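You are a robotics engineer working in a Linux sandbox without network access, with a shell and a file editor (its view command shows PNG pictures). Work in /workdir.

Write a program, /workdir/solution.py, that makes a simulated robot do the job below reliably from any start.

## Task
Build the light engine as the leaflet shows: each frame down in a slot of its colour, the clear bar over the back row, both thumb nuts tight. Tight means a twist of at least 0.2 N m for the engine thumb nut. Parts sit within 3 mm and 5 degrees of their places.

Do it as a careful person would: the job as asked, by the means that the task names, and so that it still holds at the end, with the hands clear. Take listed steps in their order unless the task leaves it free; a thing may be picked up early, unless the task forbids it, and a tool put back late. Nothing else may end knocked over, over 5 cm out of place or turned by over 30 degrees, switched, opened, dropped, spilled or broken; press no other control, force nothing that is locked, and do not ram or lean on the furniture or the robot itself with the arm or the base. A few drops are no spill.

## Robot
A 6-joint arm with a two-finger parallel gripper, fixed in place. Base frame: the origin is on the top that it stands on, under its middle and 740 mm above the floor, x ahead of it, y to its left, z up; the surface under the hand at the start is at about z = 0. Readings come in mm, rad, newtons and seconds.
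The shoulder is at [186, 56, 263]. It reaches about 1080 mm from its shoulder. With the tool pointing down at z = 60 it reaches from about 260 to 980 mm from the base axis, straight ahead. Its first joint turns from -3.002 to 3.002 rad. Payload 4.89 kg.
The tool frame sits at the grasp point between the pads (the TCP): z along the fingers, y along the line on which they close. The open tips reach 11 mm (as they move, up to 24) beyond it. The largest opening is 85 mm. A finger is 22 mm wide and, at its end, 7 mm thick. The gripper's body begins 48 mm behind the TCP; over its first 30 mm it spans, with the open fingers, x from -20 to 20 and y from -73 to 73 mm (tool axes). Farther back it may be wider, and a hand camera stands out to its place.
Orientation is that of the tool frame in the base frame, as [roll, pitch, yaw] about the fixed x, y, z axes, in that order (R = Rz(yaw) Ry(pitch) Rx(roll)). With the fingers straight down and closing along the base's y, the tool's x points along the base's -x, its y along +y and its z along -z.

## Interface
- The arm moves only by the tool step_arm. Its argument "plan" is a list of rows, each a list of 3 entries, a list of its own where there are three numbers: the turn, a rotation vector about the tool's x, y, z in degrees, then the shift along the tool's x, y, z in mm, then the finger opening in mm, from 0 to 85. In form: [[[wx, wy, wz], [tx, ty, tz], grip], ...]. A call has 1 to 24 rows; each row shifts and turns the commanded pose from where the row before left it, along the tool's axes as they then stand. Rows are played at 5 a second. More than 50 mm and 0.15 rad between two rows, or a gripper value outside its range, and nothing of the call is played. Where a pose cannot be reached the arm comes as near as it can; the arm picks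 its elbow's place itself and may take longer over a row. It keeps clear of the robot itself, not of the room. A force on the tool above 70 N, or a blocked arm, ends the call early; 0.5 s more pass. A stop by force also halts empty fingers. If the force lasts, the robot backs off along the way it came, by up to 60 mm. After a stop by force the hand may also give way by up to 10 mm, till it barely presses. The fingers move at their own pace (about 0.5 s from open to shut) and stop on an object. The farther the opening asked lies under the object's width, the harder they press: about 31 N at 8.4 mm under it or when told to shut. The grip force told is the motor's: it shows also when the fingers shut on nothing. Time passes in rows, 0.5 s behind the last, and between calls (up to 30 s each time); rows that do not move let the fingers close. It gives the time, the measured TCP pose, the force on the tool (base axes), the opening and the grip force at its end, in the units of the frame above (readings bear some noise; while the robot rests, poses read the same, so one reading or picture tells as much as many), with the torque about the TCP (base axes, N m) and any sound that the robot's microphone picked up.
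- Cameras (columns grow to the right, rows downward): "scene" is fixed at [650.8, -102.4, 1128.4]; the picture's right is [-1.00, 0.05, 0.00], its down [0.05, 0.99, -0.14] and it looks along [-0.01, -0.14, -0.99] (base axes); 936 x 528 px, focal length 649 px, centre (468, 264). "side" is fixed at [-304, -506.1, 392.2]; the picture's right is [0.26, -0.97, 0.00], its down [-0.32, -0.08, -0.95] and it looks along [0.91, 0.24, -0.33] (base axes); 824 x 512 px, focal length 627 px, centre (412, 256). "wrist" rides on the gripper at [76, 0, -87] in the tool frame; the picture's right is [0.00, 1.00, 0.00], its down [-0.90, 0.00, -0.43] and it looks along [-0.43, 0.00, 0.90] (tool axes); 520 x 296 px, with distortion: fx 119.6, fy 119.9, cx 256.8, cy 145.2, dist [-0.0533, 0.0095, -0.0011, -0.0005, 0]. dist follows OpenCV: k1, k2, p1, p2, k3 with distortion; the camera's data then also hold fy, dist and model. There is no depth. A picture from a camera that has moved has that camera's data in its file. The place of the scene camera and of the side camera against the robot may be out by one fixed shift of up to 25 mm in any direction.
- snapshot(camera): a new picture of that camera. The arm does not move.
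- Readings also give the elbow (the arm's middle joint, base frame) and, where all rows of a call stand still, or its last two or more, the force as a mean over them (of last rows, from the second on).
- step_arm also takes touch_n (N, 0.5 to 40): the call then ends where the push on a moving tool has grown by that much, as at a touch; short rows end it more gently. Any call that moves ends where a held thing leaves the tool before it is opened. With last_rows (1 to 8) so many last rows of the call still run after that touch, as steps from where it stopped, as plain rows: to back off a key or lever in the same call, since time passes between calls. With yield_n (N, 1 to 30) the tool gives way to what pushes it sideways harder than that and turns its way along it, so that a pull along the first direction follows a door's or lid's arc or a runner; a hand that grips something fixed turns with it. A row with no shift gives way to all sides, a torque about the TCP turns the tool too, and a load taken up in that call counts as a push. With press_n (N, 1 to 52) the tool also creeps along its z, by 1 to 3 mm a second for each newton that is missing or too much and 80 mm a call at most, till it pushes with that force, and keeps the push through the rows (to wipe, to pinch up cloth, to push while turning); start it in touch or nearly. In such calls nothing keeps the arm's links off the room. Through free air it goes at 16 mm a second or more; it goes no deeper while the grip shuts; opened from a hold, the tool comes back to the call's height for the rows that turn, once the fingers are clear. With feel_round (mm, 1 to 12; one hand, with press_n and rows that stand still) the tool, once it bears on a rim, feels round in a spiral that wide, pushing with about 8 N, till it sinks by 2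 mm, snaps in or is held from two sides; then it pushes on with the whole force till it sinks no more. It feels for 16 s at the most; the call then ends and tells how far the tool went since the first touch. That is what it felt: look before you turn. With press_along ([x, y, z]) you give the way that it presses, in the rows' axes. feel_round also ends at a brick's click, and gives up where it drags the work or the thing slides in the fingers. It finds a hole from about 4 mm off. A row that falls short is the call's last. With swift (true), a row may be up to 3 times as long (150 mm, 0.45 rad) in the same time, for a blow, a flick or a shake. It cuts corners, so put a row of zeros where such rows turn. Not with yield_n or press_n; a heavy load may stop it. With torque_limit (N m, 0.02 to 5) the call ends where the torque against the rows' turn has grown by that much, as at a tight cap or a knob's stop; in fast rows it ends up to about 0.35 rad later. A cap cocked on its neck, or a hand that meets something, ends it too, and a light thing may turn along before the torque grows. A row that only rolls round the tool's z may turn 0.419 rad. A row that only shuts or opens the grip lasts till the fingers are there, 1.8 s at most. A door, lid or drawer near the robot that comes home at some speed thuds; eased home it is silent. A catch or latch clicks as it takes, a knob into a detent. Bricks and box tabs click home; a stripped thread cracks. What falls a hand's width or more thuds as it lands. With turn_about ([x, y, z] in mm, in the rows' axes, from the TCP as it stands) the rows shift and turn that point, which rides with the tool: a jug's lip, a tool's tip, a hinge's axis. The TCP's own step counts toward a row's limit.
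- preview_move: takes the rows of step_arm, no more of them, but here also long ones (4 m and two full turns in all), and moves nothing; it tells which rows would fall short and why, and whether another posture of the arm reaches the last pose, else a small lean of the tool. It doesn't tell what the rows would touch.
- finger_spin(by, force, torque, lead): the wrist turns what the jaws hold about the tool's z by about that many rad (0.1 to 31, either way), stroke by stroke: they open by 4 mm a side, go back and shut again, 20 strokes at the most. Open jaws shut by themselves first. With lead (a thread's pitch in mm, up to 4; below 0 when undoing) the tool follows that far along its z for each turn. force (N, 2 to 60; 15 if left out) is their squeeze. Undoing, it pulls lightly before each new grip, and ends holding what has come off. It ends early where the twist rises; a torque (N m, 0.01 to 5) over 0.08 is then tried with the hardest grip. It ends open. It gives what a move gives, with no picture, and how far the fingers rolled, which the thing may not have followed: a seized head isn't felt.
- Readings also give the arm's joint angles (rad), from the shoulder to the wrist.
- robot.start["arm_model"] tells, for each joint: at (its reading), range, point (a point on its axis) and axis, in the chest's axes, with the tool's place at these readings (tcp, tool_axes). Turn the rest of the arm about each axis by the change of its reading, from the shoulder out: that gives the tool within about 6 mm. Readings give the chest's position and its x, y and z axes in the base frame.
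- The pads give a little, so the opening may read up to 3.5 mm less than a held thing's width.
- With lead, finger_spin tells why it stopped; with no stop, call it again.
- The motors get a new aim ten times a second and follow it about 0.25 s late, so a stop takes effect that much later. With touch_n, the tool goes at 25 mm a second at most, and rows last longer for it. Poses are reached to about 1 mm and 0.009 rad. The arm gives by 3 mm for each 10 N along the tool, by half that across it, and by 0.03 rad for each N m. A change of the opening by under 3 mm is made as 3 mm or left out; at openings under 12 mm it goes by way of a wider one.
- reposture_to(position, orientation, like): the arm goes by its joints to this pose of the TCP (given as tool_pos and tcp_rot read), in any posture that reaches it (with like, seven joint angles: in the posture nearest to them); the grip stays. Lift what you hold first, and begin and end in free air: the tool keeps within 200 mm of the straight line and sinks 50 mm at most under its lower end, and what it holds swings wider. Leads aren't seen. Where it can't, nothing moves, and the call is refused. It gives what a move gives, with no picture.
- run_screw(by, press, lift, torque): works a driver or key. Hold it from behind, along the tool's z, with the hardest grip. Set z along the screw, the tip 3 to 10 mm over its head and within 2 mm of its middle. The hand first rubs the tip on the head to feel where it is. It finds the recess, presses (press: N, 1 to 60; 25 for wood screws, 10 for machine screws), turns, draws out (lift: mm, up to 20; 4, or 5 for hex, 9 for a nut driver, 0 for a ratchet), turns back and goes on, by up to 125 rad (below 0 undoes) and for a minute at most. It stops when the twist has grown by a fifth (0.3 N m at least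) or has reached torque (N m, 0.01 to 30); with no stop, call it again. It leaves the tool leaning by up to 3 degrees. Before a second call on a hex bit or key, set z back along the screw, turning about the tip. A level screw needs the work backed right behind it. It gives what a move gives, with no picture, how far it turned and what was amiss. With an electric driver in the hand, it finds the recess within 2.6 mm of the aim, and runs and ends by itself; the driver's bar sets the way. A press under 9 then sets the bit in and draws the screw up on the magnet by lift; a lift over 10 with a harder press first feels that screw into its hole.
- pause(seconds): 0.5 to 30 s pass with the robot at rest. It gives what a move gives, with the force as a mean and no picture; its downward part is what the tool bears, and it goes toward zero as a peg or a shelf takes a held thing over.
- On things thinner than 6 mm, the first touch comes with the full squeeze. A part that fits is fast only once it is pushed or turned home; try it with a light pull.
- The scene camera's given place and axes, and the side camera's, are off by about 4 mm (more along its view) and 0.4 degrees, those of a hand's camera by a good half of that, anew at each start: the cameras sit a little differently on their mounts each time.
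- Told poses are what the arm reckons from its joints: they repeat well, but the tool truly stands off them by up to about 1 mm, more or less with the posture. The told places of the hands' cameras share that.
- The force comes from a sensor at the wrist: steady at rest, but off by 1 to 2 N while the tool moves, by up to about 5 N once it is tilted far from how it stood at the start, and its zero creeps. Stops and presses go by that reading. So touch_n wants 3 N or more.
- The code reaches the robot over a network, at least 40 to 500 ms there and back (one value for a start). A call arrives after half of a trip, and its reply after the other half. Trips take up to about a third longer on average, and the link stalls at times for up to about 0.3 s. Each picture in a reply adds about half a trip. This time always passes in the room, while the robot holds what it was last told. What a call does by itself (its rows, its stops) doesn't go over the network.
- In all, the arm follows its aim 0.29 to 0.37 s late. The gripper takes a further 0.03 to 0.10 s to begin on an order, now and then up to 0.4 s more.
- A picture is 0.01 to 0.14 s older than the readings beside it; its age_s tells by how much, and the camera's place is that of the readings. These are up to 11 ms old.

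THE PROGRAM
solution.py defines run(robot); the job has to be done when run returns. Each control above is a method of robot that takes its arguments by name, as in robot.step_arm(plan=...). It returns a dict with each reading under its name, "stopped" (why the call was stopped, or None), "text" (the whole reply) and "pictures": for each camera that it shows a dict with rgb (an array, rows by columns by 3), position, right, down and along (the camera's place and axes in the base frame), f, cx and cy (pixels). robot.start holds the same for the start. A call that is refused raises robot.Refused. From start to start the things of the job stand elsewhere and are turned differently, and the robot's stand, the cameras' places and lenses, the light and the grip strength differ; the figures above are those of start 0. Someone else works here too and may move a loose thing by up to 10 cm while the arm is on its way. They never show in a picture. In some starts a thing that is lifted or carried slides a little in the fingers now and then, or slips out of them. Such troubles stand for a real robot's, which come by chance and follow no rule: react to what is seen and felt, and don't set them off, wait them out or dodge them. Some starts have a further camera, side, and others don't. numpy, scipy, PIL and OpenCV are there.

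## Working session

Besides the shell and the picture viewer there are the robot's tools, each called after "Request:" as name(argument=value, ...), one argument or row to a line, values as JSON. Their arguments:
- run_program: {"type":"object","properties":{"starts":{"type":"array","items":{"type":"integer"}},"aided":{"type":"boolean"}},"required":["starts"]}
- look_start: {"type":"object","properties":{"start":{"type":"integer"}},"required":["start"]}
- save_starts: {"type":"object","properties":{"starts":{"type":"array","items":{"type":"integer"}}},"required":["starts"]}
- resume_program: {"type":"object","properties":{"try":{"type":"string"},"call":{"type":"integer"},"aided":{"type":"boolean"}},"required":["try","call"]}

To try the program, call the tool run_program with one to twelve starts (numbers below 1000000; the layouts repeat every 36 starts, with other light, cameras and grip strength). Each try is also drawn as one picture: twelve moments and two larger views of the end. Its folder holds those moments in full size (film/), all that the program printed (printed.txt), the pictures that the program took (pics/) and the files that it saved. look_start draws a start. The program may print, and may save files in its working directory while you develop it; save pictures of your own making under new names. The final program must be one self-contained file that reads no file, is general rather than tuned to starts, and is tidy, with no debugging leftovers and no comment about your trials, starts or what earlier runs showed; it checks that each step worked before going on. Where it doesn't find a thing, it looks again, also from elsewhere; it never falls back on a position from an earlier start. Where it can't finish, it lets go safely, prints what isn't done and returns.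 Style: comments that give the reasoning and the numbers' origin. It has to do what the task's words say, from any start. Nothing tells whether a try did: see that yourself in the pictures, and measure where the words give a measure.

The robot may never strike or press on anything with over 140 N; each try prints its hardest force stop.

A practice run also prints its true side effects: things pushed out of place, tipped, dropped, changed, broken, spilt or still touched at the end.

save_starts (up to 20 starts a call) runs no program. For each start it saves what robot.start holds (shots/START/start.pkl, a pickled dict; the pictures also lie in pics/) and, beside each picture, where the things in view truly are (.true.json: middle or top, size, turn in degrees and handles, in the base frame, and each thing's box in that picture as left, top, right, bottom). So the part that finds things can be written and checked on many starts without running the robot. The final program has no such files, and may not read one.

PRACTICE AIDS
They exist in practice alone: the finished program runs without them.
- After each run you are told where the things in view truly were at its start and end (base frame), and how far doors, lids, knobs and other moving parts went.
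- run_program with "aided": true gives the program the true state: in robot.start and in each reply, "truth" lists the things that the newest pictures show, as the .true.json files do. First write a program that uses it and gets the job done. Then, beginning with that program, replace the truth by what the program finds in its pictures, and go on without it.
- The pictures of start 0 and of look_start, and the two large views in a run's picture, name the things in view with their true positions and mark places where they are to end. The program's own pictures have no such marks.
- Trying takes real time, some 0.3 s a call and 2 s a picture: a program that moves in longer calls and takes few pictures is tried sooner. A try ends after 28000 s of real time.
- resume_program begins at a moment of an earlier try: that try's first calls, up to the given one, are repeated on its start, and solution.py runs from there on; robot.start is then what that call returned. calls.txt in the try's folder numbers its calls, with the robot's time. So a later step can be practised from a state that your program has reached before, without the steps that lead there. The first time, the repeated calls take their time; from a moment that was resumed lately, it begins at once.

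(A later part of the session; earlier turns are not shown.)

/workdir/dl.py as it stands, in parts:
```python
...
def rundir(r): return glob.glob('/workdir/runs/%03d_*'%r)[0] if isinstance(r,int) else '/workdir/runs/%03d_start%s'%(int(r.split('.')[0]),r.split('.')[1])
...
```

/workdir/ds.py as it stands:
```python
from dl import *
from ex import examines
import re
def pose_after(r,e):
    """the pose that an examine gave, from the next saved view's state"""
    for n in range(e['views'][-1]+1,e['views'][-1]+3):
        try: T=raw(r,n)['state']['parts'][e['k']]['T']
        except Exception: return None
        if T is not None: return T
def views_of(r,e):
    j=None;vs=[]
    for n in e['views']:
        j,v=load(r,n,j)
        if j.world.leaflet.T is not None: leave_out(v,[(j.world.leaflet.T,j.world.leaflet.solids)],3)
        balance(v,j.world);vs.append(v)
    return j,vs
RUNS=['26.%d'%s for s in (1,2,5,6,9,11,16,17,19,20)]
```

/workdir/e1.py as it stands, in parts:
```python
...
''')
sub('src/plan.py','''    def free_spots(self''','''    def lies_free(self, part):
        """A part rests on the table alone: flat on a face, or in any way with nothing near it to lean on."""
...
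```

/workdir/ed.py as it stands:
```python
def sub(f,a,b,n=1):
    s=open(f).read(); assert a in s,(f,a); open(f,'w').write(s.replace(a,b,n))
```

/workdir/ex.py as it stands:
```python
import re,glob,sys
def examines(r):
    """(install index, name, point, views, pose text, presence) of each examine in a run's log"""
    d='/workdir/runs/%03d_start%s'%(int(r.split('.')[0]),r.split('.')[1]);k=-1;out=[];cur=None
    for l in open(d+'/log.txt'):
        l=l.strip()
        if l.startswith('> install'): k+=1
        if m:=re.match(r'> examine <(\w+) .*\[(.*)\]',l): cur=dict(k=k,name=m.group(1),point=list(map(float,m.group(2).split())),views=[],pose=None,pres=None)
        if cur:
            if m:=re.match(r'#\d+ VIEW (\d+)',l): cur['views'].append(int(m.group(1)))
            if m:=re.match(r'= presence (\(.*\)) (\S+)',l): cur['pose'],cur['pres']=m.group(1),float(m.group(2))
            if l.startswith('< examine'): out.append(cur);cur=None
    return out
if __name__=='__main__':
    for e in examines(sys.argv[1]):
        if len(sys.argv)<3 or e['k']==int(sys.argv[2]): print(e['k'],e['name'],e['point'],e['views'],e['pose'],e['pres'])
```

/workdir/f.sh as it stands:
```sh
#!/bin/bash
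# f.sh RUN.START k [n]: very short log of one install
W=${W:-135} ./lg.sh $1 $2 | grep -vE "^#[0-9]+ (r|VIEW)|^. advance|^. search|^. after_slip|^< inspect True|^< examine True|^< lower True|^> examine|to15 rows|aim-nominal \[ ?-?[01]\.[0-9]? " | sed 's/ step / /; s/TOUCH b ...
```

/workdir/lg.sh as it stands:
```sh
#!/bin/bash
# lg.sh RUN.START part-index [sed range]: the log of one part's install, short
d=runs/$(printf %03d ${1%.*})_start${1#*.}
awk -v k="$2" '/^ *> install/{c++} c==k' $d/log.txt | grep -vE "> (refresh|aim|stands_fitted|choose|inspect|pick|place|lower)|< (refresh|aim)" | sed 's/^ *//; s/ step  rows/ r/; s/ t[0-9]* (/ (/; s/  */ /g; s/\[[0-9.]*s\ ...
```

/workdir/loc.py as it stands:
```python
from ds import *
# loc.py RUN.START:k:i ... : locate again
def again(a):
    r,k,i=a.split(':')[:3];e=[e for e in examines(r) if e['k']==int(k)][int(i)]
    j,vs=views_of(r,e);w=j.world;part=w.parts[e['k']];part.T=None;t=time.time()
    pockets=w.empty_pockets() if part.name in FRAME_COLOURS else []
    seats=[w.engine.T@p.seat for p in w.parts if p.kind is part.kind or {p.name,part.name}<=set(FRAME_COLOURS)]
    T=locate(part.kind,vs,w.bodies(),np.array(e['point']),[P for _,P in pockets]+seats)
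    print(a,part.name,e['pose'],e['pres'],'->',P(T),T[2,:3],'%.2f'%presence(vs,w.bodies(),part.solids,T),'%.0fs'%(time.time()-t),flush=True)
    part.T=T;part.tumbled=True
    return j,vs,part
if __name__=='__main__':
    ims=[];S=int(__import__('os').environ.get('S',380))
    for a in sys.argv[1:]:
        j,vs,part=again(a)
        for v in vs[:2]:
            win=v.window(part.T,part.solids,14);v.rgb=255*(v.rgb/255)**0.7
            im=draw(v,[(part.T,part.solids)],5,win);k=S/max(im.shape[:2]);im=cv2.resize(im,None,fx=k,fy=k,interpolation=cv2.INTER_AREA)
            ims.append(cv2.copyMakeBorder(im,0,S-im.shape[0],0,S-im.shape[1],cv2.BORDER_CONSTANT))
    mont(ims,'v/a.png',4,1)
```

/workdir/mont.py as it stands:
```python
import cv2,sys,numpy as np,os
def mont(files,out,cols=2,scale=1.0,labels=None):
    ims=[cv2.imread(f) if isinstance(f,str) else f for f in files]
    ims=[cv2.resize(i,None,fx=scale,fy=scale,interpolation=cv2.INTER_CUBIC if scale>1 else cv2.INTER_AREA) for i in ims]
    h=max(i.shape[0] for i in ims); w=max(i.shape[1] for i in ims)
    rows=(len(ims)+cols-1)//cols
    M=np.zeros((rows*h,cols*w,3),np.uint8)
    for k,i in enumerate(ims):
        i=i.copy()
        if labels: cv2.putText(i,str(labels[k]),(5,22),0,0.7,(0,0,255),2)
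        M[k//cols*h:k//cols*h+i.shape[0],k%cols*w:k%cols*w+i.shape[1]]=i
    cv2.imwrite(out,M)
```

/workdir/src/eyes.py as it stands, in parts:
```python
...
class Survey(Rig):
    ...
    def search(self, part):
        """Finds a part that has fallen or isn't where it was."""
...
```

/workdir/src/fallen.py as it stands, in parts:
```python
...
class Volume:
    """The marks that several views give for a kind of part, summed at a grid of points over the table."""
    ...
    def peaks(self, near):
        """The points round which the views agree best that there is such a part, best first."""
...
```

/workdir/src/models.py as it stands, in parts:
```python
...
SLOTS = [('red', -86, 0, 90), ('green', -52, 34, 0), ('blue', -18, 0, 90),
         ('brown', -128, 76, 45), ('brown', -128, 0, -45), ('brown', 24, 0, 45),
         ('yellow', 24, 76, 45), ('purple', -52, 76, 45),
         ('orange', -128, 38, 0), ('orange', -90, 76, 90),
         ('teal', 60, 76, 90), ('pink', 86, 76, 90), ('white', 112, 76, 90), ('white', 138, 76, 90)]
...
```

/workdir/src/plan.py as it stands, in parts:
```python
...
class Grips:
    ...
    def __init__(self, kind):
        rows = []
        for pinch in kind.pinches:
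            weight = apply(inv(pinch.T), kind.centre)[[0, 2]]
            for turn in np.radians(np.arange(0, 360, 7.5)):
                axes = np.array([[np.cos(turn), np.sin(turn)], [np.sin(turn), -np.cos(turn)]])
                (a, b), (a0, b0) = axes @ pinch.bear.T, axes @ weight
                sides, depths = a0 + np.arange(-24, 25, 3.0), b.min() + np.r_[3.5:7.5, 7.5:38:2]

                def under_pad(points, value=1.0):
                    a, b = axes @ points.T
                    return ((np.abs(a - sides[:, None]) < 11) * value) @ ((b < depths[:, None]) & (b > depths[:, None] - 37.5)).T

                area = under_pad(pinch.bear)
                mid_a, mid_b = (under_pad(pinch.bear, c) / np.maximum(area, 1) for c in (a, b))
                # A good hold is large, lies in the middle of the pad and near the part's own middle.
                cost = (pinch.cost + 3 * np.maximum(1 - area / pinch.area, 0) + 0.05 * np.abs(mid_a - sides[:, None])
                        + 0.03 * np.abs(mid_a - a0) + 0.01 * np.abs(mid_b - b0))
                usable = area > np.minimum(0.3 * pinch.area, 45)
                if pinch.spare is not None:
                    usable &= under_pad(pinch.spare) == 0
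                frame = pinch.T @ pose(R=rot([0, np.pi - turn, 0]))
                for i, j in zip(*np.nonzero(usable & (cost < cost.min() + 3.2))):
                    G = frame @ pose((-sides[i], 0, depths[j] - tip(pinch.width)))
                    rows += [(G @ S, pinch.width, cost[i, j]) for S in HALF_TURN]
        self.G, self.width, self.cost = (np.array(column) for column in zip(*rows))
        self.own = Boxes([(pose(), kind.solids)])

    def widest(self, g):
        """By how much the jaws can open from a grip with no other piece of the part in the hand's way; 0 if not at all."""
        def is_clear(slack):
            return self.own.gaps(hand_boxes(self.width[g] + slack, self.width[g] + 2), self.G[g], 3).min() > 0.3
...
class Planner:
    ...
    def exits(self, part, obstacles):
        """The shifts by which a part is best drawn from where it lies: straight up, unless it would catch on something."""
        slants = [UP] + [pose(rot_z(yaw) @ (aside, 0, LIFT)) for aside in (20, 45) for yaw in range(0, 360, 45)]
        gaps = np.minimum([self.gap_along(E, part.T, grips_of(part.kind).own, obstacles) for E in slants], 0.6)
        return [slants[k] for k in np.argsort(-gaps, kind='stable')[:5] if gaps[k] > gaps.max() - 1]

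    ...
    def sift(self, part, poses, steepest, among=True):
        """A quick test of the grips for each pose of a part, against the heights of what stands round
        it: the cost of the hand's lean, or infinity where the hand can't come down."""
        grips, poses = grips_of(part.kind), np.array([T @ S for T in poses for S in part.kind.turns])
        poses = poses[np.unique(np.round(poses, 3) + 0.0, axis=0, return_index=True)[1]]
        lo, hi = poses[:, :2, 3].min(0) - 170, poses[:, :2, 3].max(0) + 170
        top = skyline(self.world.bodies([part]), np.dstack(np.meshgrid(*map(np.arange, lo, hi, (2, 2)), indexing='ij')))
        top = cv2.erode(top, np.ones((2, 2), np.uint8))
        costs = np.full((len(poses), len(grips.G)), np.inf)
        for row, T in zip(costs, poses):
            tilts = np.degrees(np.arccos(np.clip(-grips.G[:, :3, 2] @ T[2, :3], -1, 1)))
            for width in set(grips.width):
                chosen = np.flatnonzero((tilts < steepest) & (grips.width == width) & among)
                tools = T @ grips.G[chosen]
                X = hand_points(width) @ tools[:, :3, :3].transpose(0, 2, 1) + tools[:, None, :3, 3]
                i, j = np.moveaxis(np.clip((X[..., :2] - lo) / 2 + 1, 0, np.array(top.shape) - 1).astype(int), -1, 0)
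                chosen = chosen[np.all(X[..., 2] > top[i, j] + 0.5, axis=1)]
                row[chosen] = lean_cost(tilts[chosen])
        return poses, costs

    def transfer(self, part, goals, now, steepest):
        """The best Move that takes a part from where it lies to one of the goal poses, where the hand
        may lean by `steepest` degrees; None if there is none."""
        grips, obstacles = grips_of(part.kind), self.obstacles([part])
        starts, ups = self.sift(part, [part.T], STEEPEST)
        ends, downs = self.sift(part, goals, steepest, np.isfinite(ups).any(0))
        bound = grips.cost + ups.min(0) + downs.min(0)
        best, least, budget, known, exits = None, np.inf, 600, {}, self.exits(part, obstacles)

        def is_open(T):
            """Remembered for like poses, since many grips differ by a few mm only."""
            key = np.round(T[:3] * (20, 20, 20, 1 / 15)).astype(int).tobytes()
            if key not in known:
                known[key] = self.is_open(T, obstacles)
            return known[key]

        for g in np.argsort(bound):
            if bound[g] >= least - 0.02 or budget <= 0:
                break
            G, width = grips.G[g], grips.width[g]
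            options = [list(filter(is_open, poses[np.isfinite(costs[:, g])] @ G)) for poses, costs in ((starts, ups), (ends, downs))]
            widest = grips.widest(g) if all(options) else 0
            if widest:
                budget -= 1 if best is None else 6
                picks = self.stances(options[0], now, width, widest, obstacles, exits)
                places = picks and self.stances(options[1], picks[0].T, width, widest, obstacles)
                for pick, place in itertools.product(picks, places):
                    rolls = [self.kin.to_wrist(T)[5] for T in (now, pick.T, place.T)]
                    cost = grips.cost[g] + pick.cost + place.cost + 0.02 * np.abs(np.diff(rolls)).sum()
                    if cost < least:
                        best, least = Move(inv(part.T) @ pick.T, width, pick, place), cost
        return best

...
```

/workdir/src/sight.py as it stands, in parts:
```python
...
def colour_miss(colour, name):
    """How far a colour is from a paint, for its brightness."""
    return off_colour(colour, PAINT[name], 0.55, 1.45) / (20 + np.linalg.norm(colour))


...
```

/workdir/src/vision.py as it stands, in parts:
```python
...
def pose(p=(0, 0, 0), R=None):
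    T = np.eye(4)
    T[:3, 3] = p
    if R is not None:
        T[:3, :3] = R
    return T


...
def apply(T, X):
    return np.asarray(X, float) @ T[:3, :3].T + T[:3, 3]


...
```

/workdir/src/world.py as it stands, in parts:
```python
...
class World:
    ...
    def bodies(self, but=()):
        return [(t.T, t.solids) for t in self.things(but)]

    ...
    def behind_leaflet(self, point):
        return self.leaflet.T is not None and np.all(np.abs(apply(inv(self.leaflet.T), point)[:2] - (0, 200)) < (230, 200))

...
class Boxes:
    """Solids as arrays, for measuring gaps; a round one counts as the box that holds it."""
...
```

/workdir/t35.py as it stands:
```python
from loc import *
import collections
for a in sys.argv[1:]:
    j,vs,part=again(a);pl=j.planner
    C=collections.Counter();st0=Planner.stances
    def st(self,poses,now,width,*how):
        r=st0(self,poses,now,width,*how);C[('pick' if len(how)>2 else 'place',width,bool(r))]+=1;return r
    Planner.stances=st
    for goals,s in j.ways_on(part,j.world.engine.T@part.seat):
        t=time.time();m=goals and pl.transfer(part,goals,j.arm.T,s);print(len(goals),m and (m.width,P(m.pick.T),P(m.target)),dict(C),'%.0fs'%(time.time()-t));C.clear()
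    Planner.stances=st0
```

```bash
cd /workdir; export OMP_NUM_THREADS=1 OPENBLAS_NUM_THREADS=1
python3 - <<'E'
from ed import sub
F='src/plan.py'
sub(F,'''        top = cv2.erode(top, np.ones((2, 2), np.uint8))
        costs''','''        costs''')
sub(F,"(X[..., :2] - lo) / 2 + 1, 0","(X[..., :2] - lo) / 2 + 0.5, 0")
sub(F,'''        self.own = Boxes([(pose(), kind.solids)])
''','''        self.own = Boxes([(pose(), kind.solids)])
        # Grips of one width that agree to about 8 mm and 20 degrees make a family.
        traits = np.c_[np.round(3 * self.G[:, :3, 2]), np.round(self.G[:, :3, 3] / 8), self.width].astype(int)
        self.family = np.unique(traits, axis=0, return_inverse=True)[1].ravel()
''')
sub(F,'''        best, least, budget, known, exits = None, np.inf, 600, {}, self.exits(part, obstacles)
''','''        best, least, budget, known, exits = None, np.inf, 800, {}, self.exits(part, obstacles)
        misses = np.zeros(grips.family.max() + 1)
''')
sub(F,'''            G, width = grips.G[g], grips.width[g]
''','''            # Where the hand has no room for a few of a family, the time is better spent on other families.
            if misses[grips.family[g]] >= 6:
                continue
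            G, width = grips.G[g], grips.width[g]
''')
sub(F,'''                for pick, place in itertools.product(picks, places):''','''                misses[grips.family[g]] += not places
                for pick, place in itertools.product(picks, places):''')
E
timeout 200 python3 t35.py 26.19:9:0 26.6:8:0; cat t18.py
```

```text
26.19:9:0 orange (410.6 -225.3 20.0 y136.5 u40.3) 1.65 -> (410.6 -225.2 20.0 y-43.6 u40.2) [-0.41 -0.5   0.76] 1.61 11s
24 (np.int64(6), '(430.3 -206.1 65.0 y152.4 u149.8)', '(210.8 -642.0 7.9 y-88.6 u40.2)') {('pick', np.int64(36), False): 204, ('pick', np.int64(6), True): 30, ('place', np.int64(6), True): 30, ('pick', np.int64(6), False): 24} 11s
26.6:8:0 purple (440.5 -250.5 52.0 y46.2 u180.0) 1.26 -> (440.5 -250.5 52.0 y46.1 u180.0) [-0. -0. -1.] 1.25 8s
24 (np.int64(6), '(436.3 -254.8 62.2 y46.1 u180.0)', '(132.9 -415.0 40.0 y1.1 u180.0)') {('pick', np.int64(6), False): 129, ('pick', np.int64(6), True): 54, ('place', np.int64(6), True): 54} 6s
import sys; sys.path.insert(0,'src')
from plan import *
from arm import *
import pickle,glob
def start(s): return pickle.load(open('shots/%d/start.pkl'%s,'rb'))
def starts(): return [s for s in sorted(int(f[4:-4]) for f in glob.glob('lay/*.pkl')) if s<36 or s==40]
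import time, multiprocessing as mp
cv2.setNumThreads(1)
np.set_printoptions(suppress=True,precision=1,linewidth=200)
ORDER={-1:'green orange brown purple brown red orange'.split(),1:'teal white yellow pink blue brown white'.split()}
W=World()
def load(s):
    L=pickle.load(open('lay/%d.pkl'%s,'rb'))
    W.engine.T=L['engine'];W.leaflet.T=L['leaflet']
    W.bench=np.zeros((0,2),np.float32);W.widen_bench(apply(W.engine.T,[(x,y,0) for x in (-600,600) for y in (-400,350)]))
    for p,T in zip(W.parts,L['parts']): p.T=T;p.rack=None;p.fitted=False
    for r,T in zip(W.racks,L['racks']):
        r.T=T
        if T is None: continue
        l=inv(W.engine.T)@T
        if l[1,1]<0: r.T=T=T@HALF_TURN[1]
        for c,P in zip(ORDER[int(np.sign(l[0,3]))],POCKETS[::-1]):
            p=[p for p in W.parts if p.name==c and p.T is None]
            if p: p[0].T=T@P;p[0].rack=r
    return W
def one(s):
    W=load(s);S=start(s);k=Kinematics(S);P=Planner(W,k);now=tool_pose(S);out=[];t0=time.time()
    for p in W.parts:
        kind,seat=p.kind,p.seat
        if p.T is None: out.append(kind.name[:3]+':?'); continue
        for stage in range(2):
            t=time.time();m=P.transfer(p,[W.engine.T@seat],now,50);final=m is not None
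            if m is None:
                out.append('%s:NONE(r%.0f,%.0f %.0fs)'%(kind.name[:3],np.hypot(*(p.T[:2,3]-k.base[:2])),np.hypot(*((W.engine.T@seat)[:2,3]-k.base[:2])),time.time()-t))
                m=P.transfer(p,P.table_poses(p,RESTS[:1]),now,68)
                if m is None: out.append('NOSTAGE');break
            now=m.place.T
            body=Boxes([(pose(),hand_shape(m.width)),(inv(m.G),kind.solids)])
            r=P.route(m.pick.clear,lifted(m.place.T,LIFT),body,P.obstacles([p]))
            if tilt_of(now)>25 or m.pick.cost+m.place.cost>2.5 or r is None or len(sys.argv)==2 or not final: out.append('%s:t%.0f w%.0f o%.0f/%.0f c%.1f/%.1f %s'%(kind.name[:3],tilt_of(now),m.width,m.pick.opening,m.place.opening,m.pick.cost,m.place.cost,'NOROUTE' if r is None else ''))
            p.T=m.place.T@inv(m.G)
            if final: break
        p.T=W.engine.T@seat;p.rack=None
    print(s,'%.0fs'%(time.time()-t0),' | '.join(out),flush=True)
if __name__=='__main__':
    ss=[int(a) for a in sys.argv[1:]] or starts()
    with mp.Pool(2) as p: p.map(one,ss,1)
```

```bash
cd /workdir; export OMP_NUM_THREADS=1 OPENBLAS_NUM_THREADS=1; cp -r src src_t18; sed -i "s#sys.path.insert(0,'src')#sys.path.insert(0,'src_t18')#; s#mp.Pool(2)#mp.Pool(1)#" t18.py; (python3 t18.py > t18.out 2>&1 &) ; for s in 1 2 5 6 9 16 17 19 20; do python3 ex.py 26.$s 17 | head -4 | sed "s/^/26.$s /" | cut -c1-130; done; W=260 python3 t28.py 26 | grep -iE "FAIL" | cut -c1-200
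```

```text
26.1 17 bar [629.1, -254.7, 14.0] [211, 212, 213] (642.0 -253.8 4.2 y-158.7 u0.0) 1.44
26.1 17 bar [642.0, -253.8, 14.7] [215, 216, 217] (634.4 -256.4 12.0 y21.4 u0.0) 1.41
26.1 17 bar [634.4, -256.4, 22.5] [219, 220, 221] (642.4 -252.8 4.2 y21.4 u0.0) 1.2
26.1 17 bar [642.4, -252.7, 14.7] [223, 224, 225] (644.6 -253.7 15.0 y21.2 u157.6) 1.01
26.5 17 bar [512.5, -179.7, 40.0] [201, 202, 203] (628.5 -216.8 33.0 y-7.3 u0.0) 0.46
26.5 17 bar [628.5, -216.8, 43.5] [205, 206, 207] (620.3 -208.3 31.5 y-12.1 u90.0) 0.62
26.5 17 bar [618.1, -218.6, 31.5] [208, 209, 210] (621.8 -206.7 31.5 y-12.9 u90.0) 0.53
26.5 17 bar [619.5, -216.9, 31.5] [211, 212, 213] (617.2 -214.4 31.4 y169.0 u90.0) 0.21
26.9 17 bar [645.8, -515.5, 10.0] [293, 294, 295] (681.4 -537.7 0.0 y157.3 u0.0) 1.85
26.16 17 bar [524.7, -500.2, 10.5] [284, 285, 286] (532.2 -499.6 0.0 y-176.1 u0.0) 2.06
26.17 17 bar [566.7, -526.9, 10.5] [147, 148, 149] (570.8 -525.3 0.0 y-157.5 u0.0) 2.02
1 16 lens FAILED NONE (1029 -70 48 u180) NONE (1029 -70 0 u0) NONE (1029 -70 48 u180) NONE (1029 -70 -0 u0) NONE (1028 -70 -0 u0) NONE (1029 -70 0 u0) NONE (1029 -70 -0 u0) NONE (1029 -70 -0 u0) NONE 
1 17 bar FAILED (642 -254 4 u0) (634 -256 12 u0) !insp (642 -253 4 u0) !insp (645 -254 15 u158) !insp NONE (645 -254 16 u155) NONE (645 -254 15 u155) NONE (645 -254 16 u155) NONE (645 -254 16 u155) NO
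11 6 brown FAILED (760 -391 30 u90) w40:2>2t (532 38 3 u90) w36:30>60t (631 -76 40 u180) w36:30>60t (557 29 3 u90) w36:60>30t (751 -46 40 u180) w36:30>60t (631 -96 3 u90) w36:60>30t (631 -76 40 u180) 
16 15 fan FAILED (624 -280 18 u90) w40:0>0t (296 -641 6 u90) w40:22>68t (169 -531 40 u180) w40:0>0t (171 -532 40 u180) w40:0>0t (170 -532 40 u180) w40:0>0t (172 -531 40 u180) w40:0>0t (170 -552 20 u90
19 4 brown FAILED x x x x x x x (293 -306 28 u123) NONE x x x (465 -270 52 u180) NONE x x x x (286 -246 19 u92) NONE x x x x x x x x x x x x x
19 9 orange FAILED (411 -225 20 u40) NONE (411 -225 20 u41) NONE (411 -225 20 u40) NONE (411 -225 20 u40) NONE (411 -225 20 u40) NONE (411 -225 20 u40) NONE (411 -225 20 u40) NONE (411 -225 20 u40) NO
2 5 brown FAILED w36:0>0e !fit (728 -379 52 u180) w36:0>0t (513 -196 40 u180) w36:30>60t (588 30 3 u90) w36:60>30t (633 13 40 u180) w36:30>60t (514 -215 3 u90) w36:60>30t (694 -16 40 u180) w36:30>60t 
2 15 fan FAILED (428 -383 18 u90) w40:0>0t (218 -360 6 u90) w40:22>68t (483 -168 40 u180) w40:0>0t (483 -168 40 u180) w40:0>0t (482 -170 40 u180) w40:0>0t (483 -169 40 u180) w40:0>0t (482 -170 40 u180
2 16 lens FAILED (410 -261 26 u90) w6:46>45t (93 -409 48 u180) w40:45>45t (221 -397 31 u90) w40:45>45t (184 -530 48 u180) w40:45>45t (187 -548 31 u90) w40:45>45t (208 -530 46 u176) w40:18>68t (230 -51
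20 4 brown FAILED (487 -393 52 u180) w36:0>0t (190 -617 40 u180) w36:30>60t (234 -602 3 u90) w36:60>30t (245 -613 40 u180) w36:30>60t unload (245 -581 3 u90) w36:45>45t (123 -588 40 u180) w36:30>60t (
20 16 lens FAILED (239 -488 0 u0) w40:0>0e SLIP (240 -500 48 u180) w40:45>45t (44 -665 31 u90) w40:45>45t (179 -467 48 u180) w40:45>45t (42 -604 31 u90) w40:45>45t SLIP (71 -564 31 u90) w52:22>68t (60
5 17 bar FAILED (628 -217 33 u0) (620 -208 32 u90) !insp NONE (622 -207 32 u90) NONE x (619 -206 32 u90) NONE x (618 -210 31 u90) NONE (621 -208 32 u90) NONE x (622 -210 32 u90) NONE (621 -208 32 u90)
5 19 nut FAILED (721 -237 24 u180) (721 -237 24 u180) w25:0>0t!pick (721 -238 24 u180) w25:0>0t!pick (721 -238 24 u180) w25:0>0t!pick (721 -238 24 u180) !insp (721 -238 24 u180) w25:0>0t!pick (721 -23
9 16 lens FAILED (855 -216 31 u90) w40:0>0t (413 -579 31 u90) w40:45>45t (431 -595 48 u180) w40:45>45t (208 -552 31 u90) w40:30>60t SLIP (141 -457 0 u0) w40:0>0e SLIP (452 -402 31 u90) w40:68>22t (280
9 19 nut FAILED x (337 -146 20 u180) w25:52>38t (460 -461 13 u90) w25:45>45t (341 -503 -0 u0) w25:0>0e SLIP (640 -478 5 u54) SLIP (551 -432 4 u50) w25:6>6t (552 -467 4 u51) w25:5>5t (552 -466 4 u51) w
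```

```bash
cd /workdir; export OMP_NUM_THREADS=1 OPENBLAS_NUM_THREADS=1; ./f.sh 26.5 20 22;  S=370 python3 loc.py 26.5:19:1 26.1:17:1 26.5:17:1
```

```text
> install <nut (259 -385 -0 y11 u0)>
< choose Move(w25 (259 -385 29 y101 u180) o39 -> (764 -93 92 y165 u180) o39 engine) 
= presence (259 -384 0 y4 u0) 2.69
#1630 to5 (259 -384 29 y94 u179) F [-0 0 0. ] w39 
< pick True 
> insert Move(w25 (259 -384 29 y94 u180) o39 -> (764 -93 92 y150 u180) o39 engine)
DROPPED nut (717 -167 107 y143 u179)
= peaks [[ 719 -234 14.2] [509 -99 40. ] [ 514 -169 40. ] [ 469 -134 40. ] [634 -89 22.1] [ 549 -134 40. ]]
= presence (720 -237 24 y37 u180) 2.13
= presence (721 -237 24 y37 u180) 0.41
#1666 to5 (721 -236 58 y-97 u179) F [-0 -0 0.6] w39 STOP 7: T
> relocate <nut (721 -237 24 y37 u180)> [ 721 -237. 14.2]
= presence (720 -237 24 y34 u180) 2.19
< relocate None 
< pick False 
< choose Move(w25 (720 -237 32 y139 u180) o39 -> (664 -369 28 y124 u180) o39 table) 
= presence (721 -237 24 y34 u180) 2.10
#1688 to5 (720 -237 77 y139 u179) F [0 0. 0.1] w39 STOP 3: T
> relocate <nut (721 -237 24 y34 u180)> [ 721. -237 14.2]
= presence (720 -237 24 y52 u180) 2.10
< relocate None 
< pick False 
26.5:19:1 nut (720.7 -237.4 24.2 y34.7 u180.0) 2.19 -> (720.7 -237.4 24.2 y124.8 u180.0) [ 0. -0. -1.] 2.19 7s
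26.1:17:1 bar (634.4 -256.4 12.0 y21.4 u0.0) 1.41 -> (640.6 -253.7 4.2 y21.1 u0.0) [-0.  0.  1.] 2.14 15s
26.5:17:1 bar (620.3 -208.3 31.5 y-12.1 u90.0) 0.62 -> (638.8 -216.8 48.3 y168.3 u21.4) [ 0.26 -0.26  0.93] 0.94 23s
```

View /workdir/v/a.png

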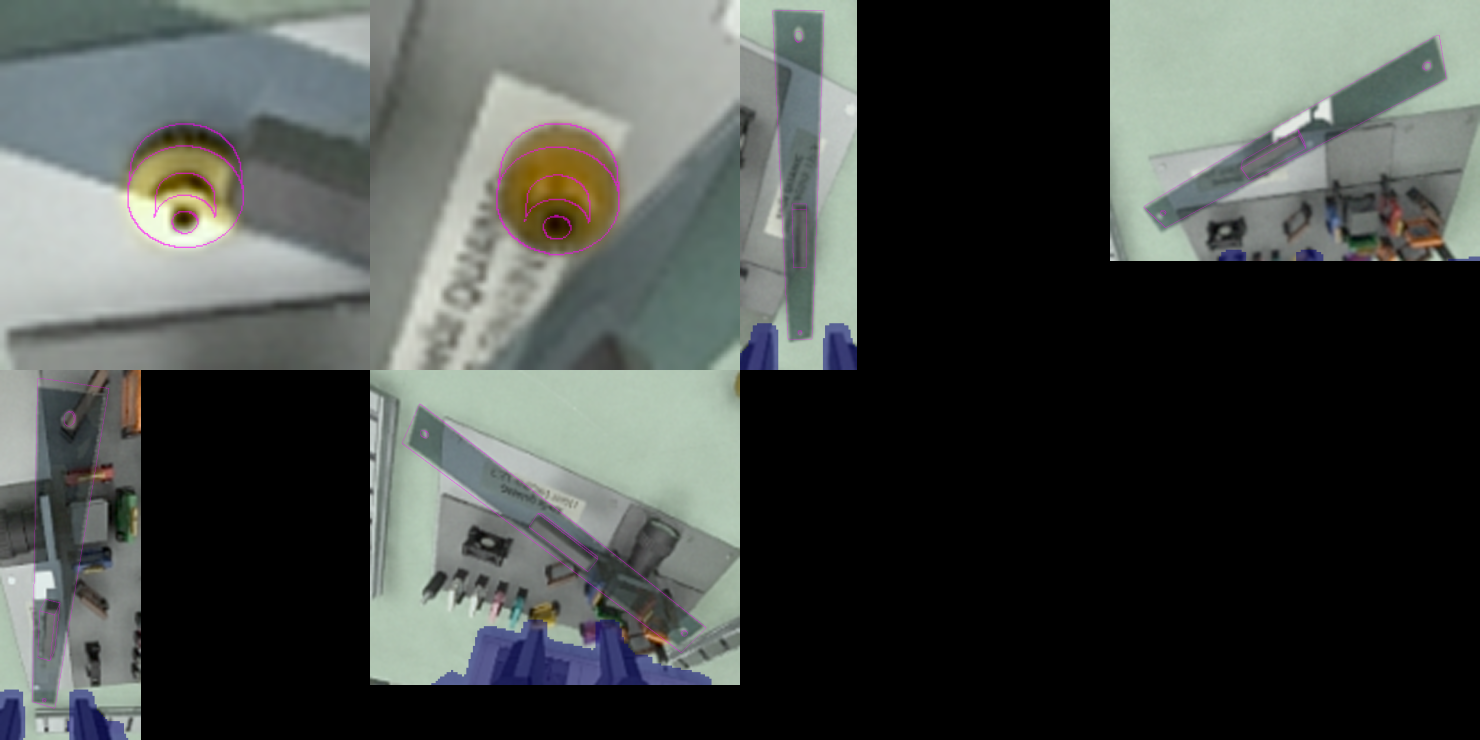

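```bash
cd /workdir; export OMP_NUM_THREADS=1 OPENBLAS_NUM_THREADS=1; W=200 ./lg.sh 26.19 5 | grep -E "DROPPED|peaks|presence|VIEW|> examine" | head -40 | cut -c1-200; cat sz.py; cat t18.out
```

```text
#298 VIEW 53 wrist
= presence (812.6 -409.7 6.0 y-7.5 u0.0) 2.17
DROPPED brown (489.2 -246.2 123.9 y125.5 u179.7)
#311 VIEW 54 wrist
#312 VIEW 55 scene
#315 VIEW 56 wrist
#316 VIEW 57 scene
= peaks [[ 490.1 -248.5 22. ] [ 445.1 -168.5 14. ] [ 310.1 -268.5 40. ] [ 470.1 -293.5 22. ] [ 515.1 -298.5 22. ] [ 295.1 -338.5 40. ] [ 660.1 -478.5 40. ] [ 280.1 -408.5 40. ] [ 590.1 -183.5 40. ] [ 
> examine <brown None> [ 490.1 -248.5 22. ]
#319 VIEW 58 wrist
#322 VIEW 59 wrist
#327 VIEW 60 wrist
= presence (472.5 -256.0 27.8 y142.8 u81.8) -0.16
> examine <brown None> [ 445.1 -168.5 14. ]
#332 VIEW 61 wrist
#337 VIEW 62 wrist
#340 VIEW 63 wrist
= presence (467.1 -165.3 15.1 y100.8 u87.4) -0.55
#343 VIEW 64 wrist
#344 VIEW 65 scene
= peaks [[ 490.1 -248.5 22. ] [ 305.1 -268.5 16. ] [ 450.1 -168.5 14. ] [ 470.1 -293.5 22. ] [ 515.1 -298.5 22. ] [ 295.1 -338.5 40. ] [ 585.1 -183.5 22. ] [ 660.1 -473.5 40. ] [ 280.1 -408.5 40. ] [ 
> examine <brown None> [ 305.1 -268.5 16. ]
#347 VIEW 66 wrist
#353 VIEW 67 wrist
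#356 VIEW 68 wrist
= presence (308.3 -230.4 21.0 y-9.1 u90.0) 0.09
> examine <brown None> [ 470.1 -293.5 22. ]
#359 VIEW 69 wrist
#362 VIEW 70 wrist
#366 VIEW 71 wrist
= presence (464.9 -269.5 52.1 y90.2 u180.0) 0.41
#369 VIEW 72 wrist
#370 VIEW 73 scene
= peaks [[ 490.1 -248.5 22. ] [ 450.1 -168.5 14. ] [ 305.1 -268.5 40. ] [ 515.1 -298.5 22. ] [ 675.1 -178.5 22. ] [ 590.1 -178.5 22. ] [ 315.1 -193.5 16. ] [ 290.1 -338.5 40. ] [ 655.1 -483.5 40. ] [ 
> examine <brown None> [ 515.1 -298.5 22. ]
#373 VIEW 74 wrist
#378 VIEW 75 wrist
#382 VIEW 76 wrist
= presence (532.7 -269.3 51.9 y90.1 u180.0) 0.18
> examine <brown None> [ 675.1 -178.5 22. ]
from dl import *
# sz.py run x y z halfsize views...
r=sys.argv[1];p=np.array(sys.argv[2:5],float);h=float(sys.argv[5]);ims=[]
for n in map(int,sys.argv[6:]):
    j,v=load(r,n);win=v.window(pose(p),[Solid('a',pose(),(2*h,2*h,h))],2)
    s=max(win[2]-win[0],win[3]-win[1]);c=np.array(win).reshape(2,2).mean(0)
    ims.append(cv2.resize(cv2.getRectSubPix(np.clip(v.rgb,0,255),(int(s),int(s)),tuple(c)).astype(np.uint8)[:,:,::-1],(400,400),interpolation=cv2.INTER_CUBIC))
mont(ims,sys.argv[0] and __import__('os').environ.get('OUT','v/a.png'),min(4,len(ims)),1)
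0 30s fan:? | len:?
1 15s red:? | gre:? | bro:? | bro:? | pur:? | ora:? | ora:? | len:t30 w6 o20/20 c1.1/1.2  | nut:? | nut:?
2 28s fan:?
3 30s 
5 30s 
```

```bash
cd /workdir; export OMP_NUM_THREADS=1 OPENBLAS_NUM_THREADS=1; python3 sz.py 26.19 630 -319 11 70 54 55 56 57 64 65 72 73
```

```text
(no output)
```

View /workdir/v/a.png

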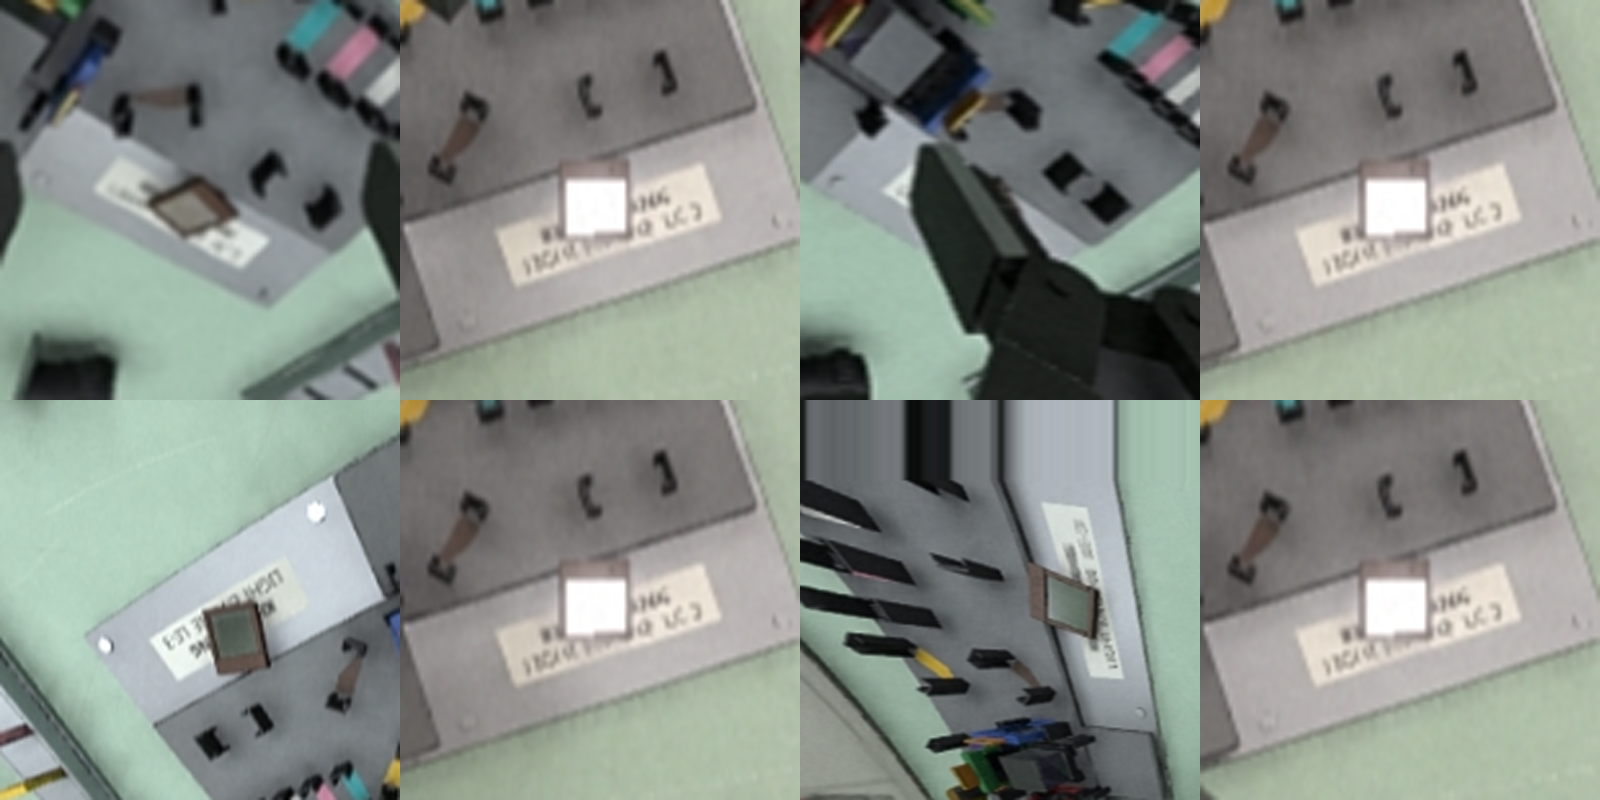

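```bash
cd /workdir; export OMP_NUM_THREADS=1 OPENBLAS_NUM_THREADS=1; cat > t36.py <<'E'
from ds import *
def searches(r):
    k=-1;out=[];cur=None;inex=False
    for l in open(rundir(r)+'/log.txt'):
        l=l.strip()
        if l.startswith('> install'): k+=1
        if l.startswith('> search'): cur=dict(k=k,views=[],pose=None,n=0);out.append(cur)
        if cur is None: continue
        if l.startswith('> examine'): inex=True;cur['n']+=1;ev=[]
        if m:=re.match(r'#\d+ VIEW (\d+)',l): (ev if inex else cur['views']).append(int(m.group(1)))
        if l.startswith('< examine'):
            inex=False
            if 'True' in l: cur['pose']=pose_after(r,dict(views=ev,k=k))
        if l.startswith('< search') or l.startswith('RESULT'): cur=None
    return out
def cases():
    for r in RUNS:
        for i,s in enumerate(searches(r)):
            if len(s['views'])<4: continue
            if r=='26.19' and s['k']==4:
                if i!=next(q for q,x in enumerate(searches(r)) if x['k']==4): continue
                s['true']=np.array([630,-319,11.])
            elif s['pose'] is None: continue
            yield r,s
if __name__=='__main__':
  for r,s in cases():
    if s['n']<int(sys.argv[1]): continue
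    j,vs=views_of(r,dict(views=s['views'][:8]));w=j.world;part=w.parts[s['k']];part.T=None
    true=s['true'] if 'true' in s else apply(s['pose'],part.kind.centre)
    V=[Volume(part.kind,[v],w.bodies(),w.bench.min(0),w.bench.max(0),5.0) for v in vs];out=[]
    for n in range(4,len(vs)+1,2):
        sc=np.array([v.w>600 for v in vs[:n]]);row=[]
        for wt in (np.ones(n),np.where(sc,1/sc.sum(),1),np.where(sc,0.5/sc.sum(),1)):
            U=Volume.__new__(Volume);U.__dict__.update(V[0].__dict__)
            U.marks=sum(a*v.marks for a,v in zip(wt,V));U.seen=sum(a*v.seen for a,v in zip(wt,V))
            pk=[p for p in U.peaks(part.last) if not w.behind_leaflet(p)]
            row.append(next((i for i,p in enumerate(pk) if np.linalg.norm((p-true)[:2])<max(25,part.kind.radius*.7)),'-'))
        out.append('/'.join(map(str,row)))
    print(r,s['k'],part.name,'n',s['n'],'d %.0f'%np.linalg.norm((true-part.last)[:2]),true.round(),' '.join(out),flush=True)
E
python3 - <<'E'
from t36 import *
import collections
print(collections.Counter(s['n'] for r,s in cases()))
E
timeout 550 python3 t36.py 2
```

```text
Counter({1: 86, 2: 2, 8: 2, 5: 1, 6: 1})
26.1 4 brown n 2 d 123 [ 821. -252.   18.] 1/1/1
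26.2 14 white n 8 d 9 [ 367. -430.   26.] 2/2/1 6/6/4 6/5/4
26.9 14 white n 5 d 249 [ 817. -363.   27.] 5/4/1 5/4/1 3/2/1
26.9 19 nut n 2 d 30 [ 337. -145.   10.] 1/1/0
26.19 4 brown n 8 d 158 [ 630. -319.   11.] -/5/- -/2/0 -/2/1
26.20 14 white n 6 d 24 [ 334. -256.   32.] 7/7/5 6/6/4 3/4/5
```

```bash
cd /workdir; export OMP_NUM_THREADS=1 OPENBLAS_NUM_THREADS=1
python3 - <<'E'
from ed import sub
sub('t36.py',"(np.ones(n),np.where(sc,1/sc.sum(),1),np.where(sc,0.5/sc.sum(),1))","(np.ones(n),np.where(sc,0.5/sc.sum(),1),np.where(sc,0.5*(np.arange(n)==n-1),1),np.where(sc,0.7*(np.arange(n)==n-1),1))")
E
timeout 570 python3 t36.py 1 > t36.out; wc -l t36.out; grep -v " 0/0/0/0$" t36.out; cat t18.out | cut -c1-200
```

```text
92 t36.out
26.1 4 brown n 2 d 123 [ 821. -252.   18.] 1/1/1/1
26.2 14 white n 8 d 9 [ 367. -430.   26.] 2/1/2/2 6/4/3/4 6/4/3/5
26.9 14 white n 1 d 240 [786. -90.  18.] 0/1/1/1
26.9 14 white n 5 d 249 [ 817. -363.   27.] 5/1/1/2 5/1/1/3 3/1/1/1
26.9 19 nut n 2 d 30 [ 337. -145.   10.] 1/0/0/1
26.11 13 white n 1 d 11 [ 365. -429.   26.] -/-/-/-
26.17 13 white n 1 d 77 [ 704. -259.   32.] 0/0/0/1
26.19 4 brown n 8 d 158 [ 630. -319.   11.] -/-/2/3 -/0/0/1 -/1/1/1
26.20 14 white n 6 d 24 [ 334. -256.   32.] 7/5/5/5 6/4/5/5 3/5/4/4
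0 30s fan:? | len:?
1 15s red:? | gre:? | bro:? | bro:? | pur:? | ora:? | ora:? | len:t30 w6 o20/20 c1.1/1.2  | nut:? | nut:?
2 28s fan:?
3 30s 
5 30s 
6 31s 
7 30s 
8 29s 
9 31s fan:t30 w40 o54/54 c1.1/1.2 
10 21s pri:? | nut:?
11 32s nut:t30 w25 o39/39 c1.1/1.1 
12 32s gre:t38 w6 o20/16 c1.5/2.1  | nut:t30 w25 o39/39 c1.1/1.1 
13 29s len:?
14 39s pri:t30 w30 o44/44 c1.1/1.1 
15 29s 
16 31s pri:t30 w30 o44/44 c1.1/1.1 
17 29s 
```

```bash
cd /workdir; export OMP_NUM_THREADS=1 OPENBLAS_NUM_THREADS=1; grep -h "fing" runs/026_start17/log.txt | head -5 | cut -c1-260; cat > t37.py <<'E'
from dl import *
import re
names=[c for c,*_ in SLOTS]
for d in sorted(glob.glob('runs/02[1-9]*/log.txt')+glob.glob('runs/0[3-9]*/log.txt')):
    C=[np.array(m.group(1).split(),float) for l in open(d) if (m:=re.search(r'= colour \[(.*)\]',l))][:14]
    if len(C)<14: continue
    M=np.array([[colour_miss(c,n) for n in names] for c in C]);i,j=linear_sum_assignment(M);best=M[i,j].sum();alt=[]
    for a,b in zip(i,j):
        N=M.copy();N[a,[k for k,n in enumerate(names) if n==names[b]]]=9;p,q=linear_sum_assignment(N);alt.append((N[p,q].sum()-best,names[b],names[q[a]]))
    print(d[5:-8],''.join(names[b][:2]+' ' for b in j),'worst %.2f'%M[i,j].max(),'margin %.2f %s/%s'%min(alt))
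E
python3 t37.py
```

```text
        #248 step pr9,fe3 rows2 t442 (462.1 -270.1 63.7 y-179.9 u179.1) F [ 0.5 -1.5 -0.2] w36.0 STOP  2: it sank and bears again, or is held    time: 441.7 tool_pos: [462.1, -270.1, 63.7] tcp_rot: [-3.131, 0.012, -3.14] ft_force: [0.5, -1.5, -0.2] mean force:
  #1003 fing by12.5,fo15,le1.0,to0.3 rows0 t1685 (385.7 -194.8 94.2 y124.2 u179.1) F [ 0.9 -0.2 -0.7] w36.4  12.497  
  #1004 fing by12.5,fo15,le1.0,to0.3 rows0 t1738 (385.5 -194.9 92.0 y128.2 u179.3) F [0.8 0.  0.2] w36.4  12.497  
  #1005 fing by12.5,fo15,le1.0,to0.3 rows0 t1793 (385.8 -194.8 89.9 y132.7 u178.9) F [ 0.3 -0.3 -0.5] w36.4  12.497  
  #1006 fing by12.5,fo15,le1.0,to0.3 rows0 t1805 (385.8 -195.1 89.8 y123.6 u179.2) F [ 0.8  0.3 -0.2] w36.4 STOP the twist at the wrist rose to the torqu 0.0  
023_start3 wh br bl pi ye wh te or re br pu br or gr  worst 0.21 margin 0.13 orange/red
024_start0 te wh ye pi bl br wh gr or br pu br re or  worst 0.22 margin 0.05 orange/red
024_start10 wh br bl pi ye wh te or re br pu br or gr  worst 0.21 margin 0.10 orange/red
024_start12 te wh ye pi bl br wh or re br pu br or gr  worst 0.19 margin 0.04 orange/red
024_start14 te wh ye pi bl br wh gr or br pu br re or  worst 0.20 margin 0.12 orange/red
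024_start16 wh br bl pi ye wh te or re br pu br or gr  worst 0.22 margin 0.14 blue/purple
024_start21 wh br bl pi ye wh te or re br pu br or gr  worst 0.21 margin 0.11 orange/red
024_start25 wh br bl pi ye wh te gr or br pu br re or  worst 0.20 margin 0.11 blue/purple
024_start9 te wh ye pi bl br wh or re br pu br or gr  worst 0.21 margin 0.08 orange/red
026_start1 te wh ye pi bl br wh gr or br pu br re or  worst 0.22 margin 0.12 orange/red
026_start11 te wh ye pi bl br wh or re br pu br or gr  worst 0.18 margin 0.12 orange/red
026_start16 wh br bl pi ye wh te or re br pu br or gr  worst 0.21 margin 0.14 blue/purple
026_start17 wh br bl pi ye wh te or re br pu br or gr  worst 0.14 margin 0.14 orange/red
026_start19 wh br bl pi ye wh te gr or br pu br re or  worst 0.21 margin 0.14 blue/purple
026_start2 gr or br pu br re or wh br bl pi ye wh te  worst 0.19 margin 0.05 orange/red
026_start20 te wh ye pi bl br wh or re br pu br or gr  worst 0.20 margin 0.08 orange/red
026_start5 wh br bl pi ye wh te gr or br pu br re or  worst 0.24 margin 0.10 blue/purple
026_start6 te wh ye pi bl br wh or re br pu br or gr  worst 0.20 margin 0.14 orange/red
026_start9 te wh ye pi bl br wh or re br pu br or gr  worst 0.18 margin 0.08 orange/red
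```

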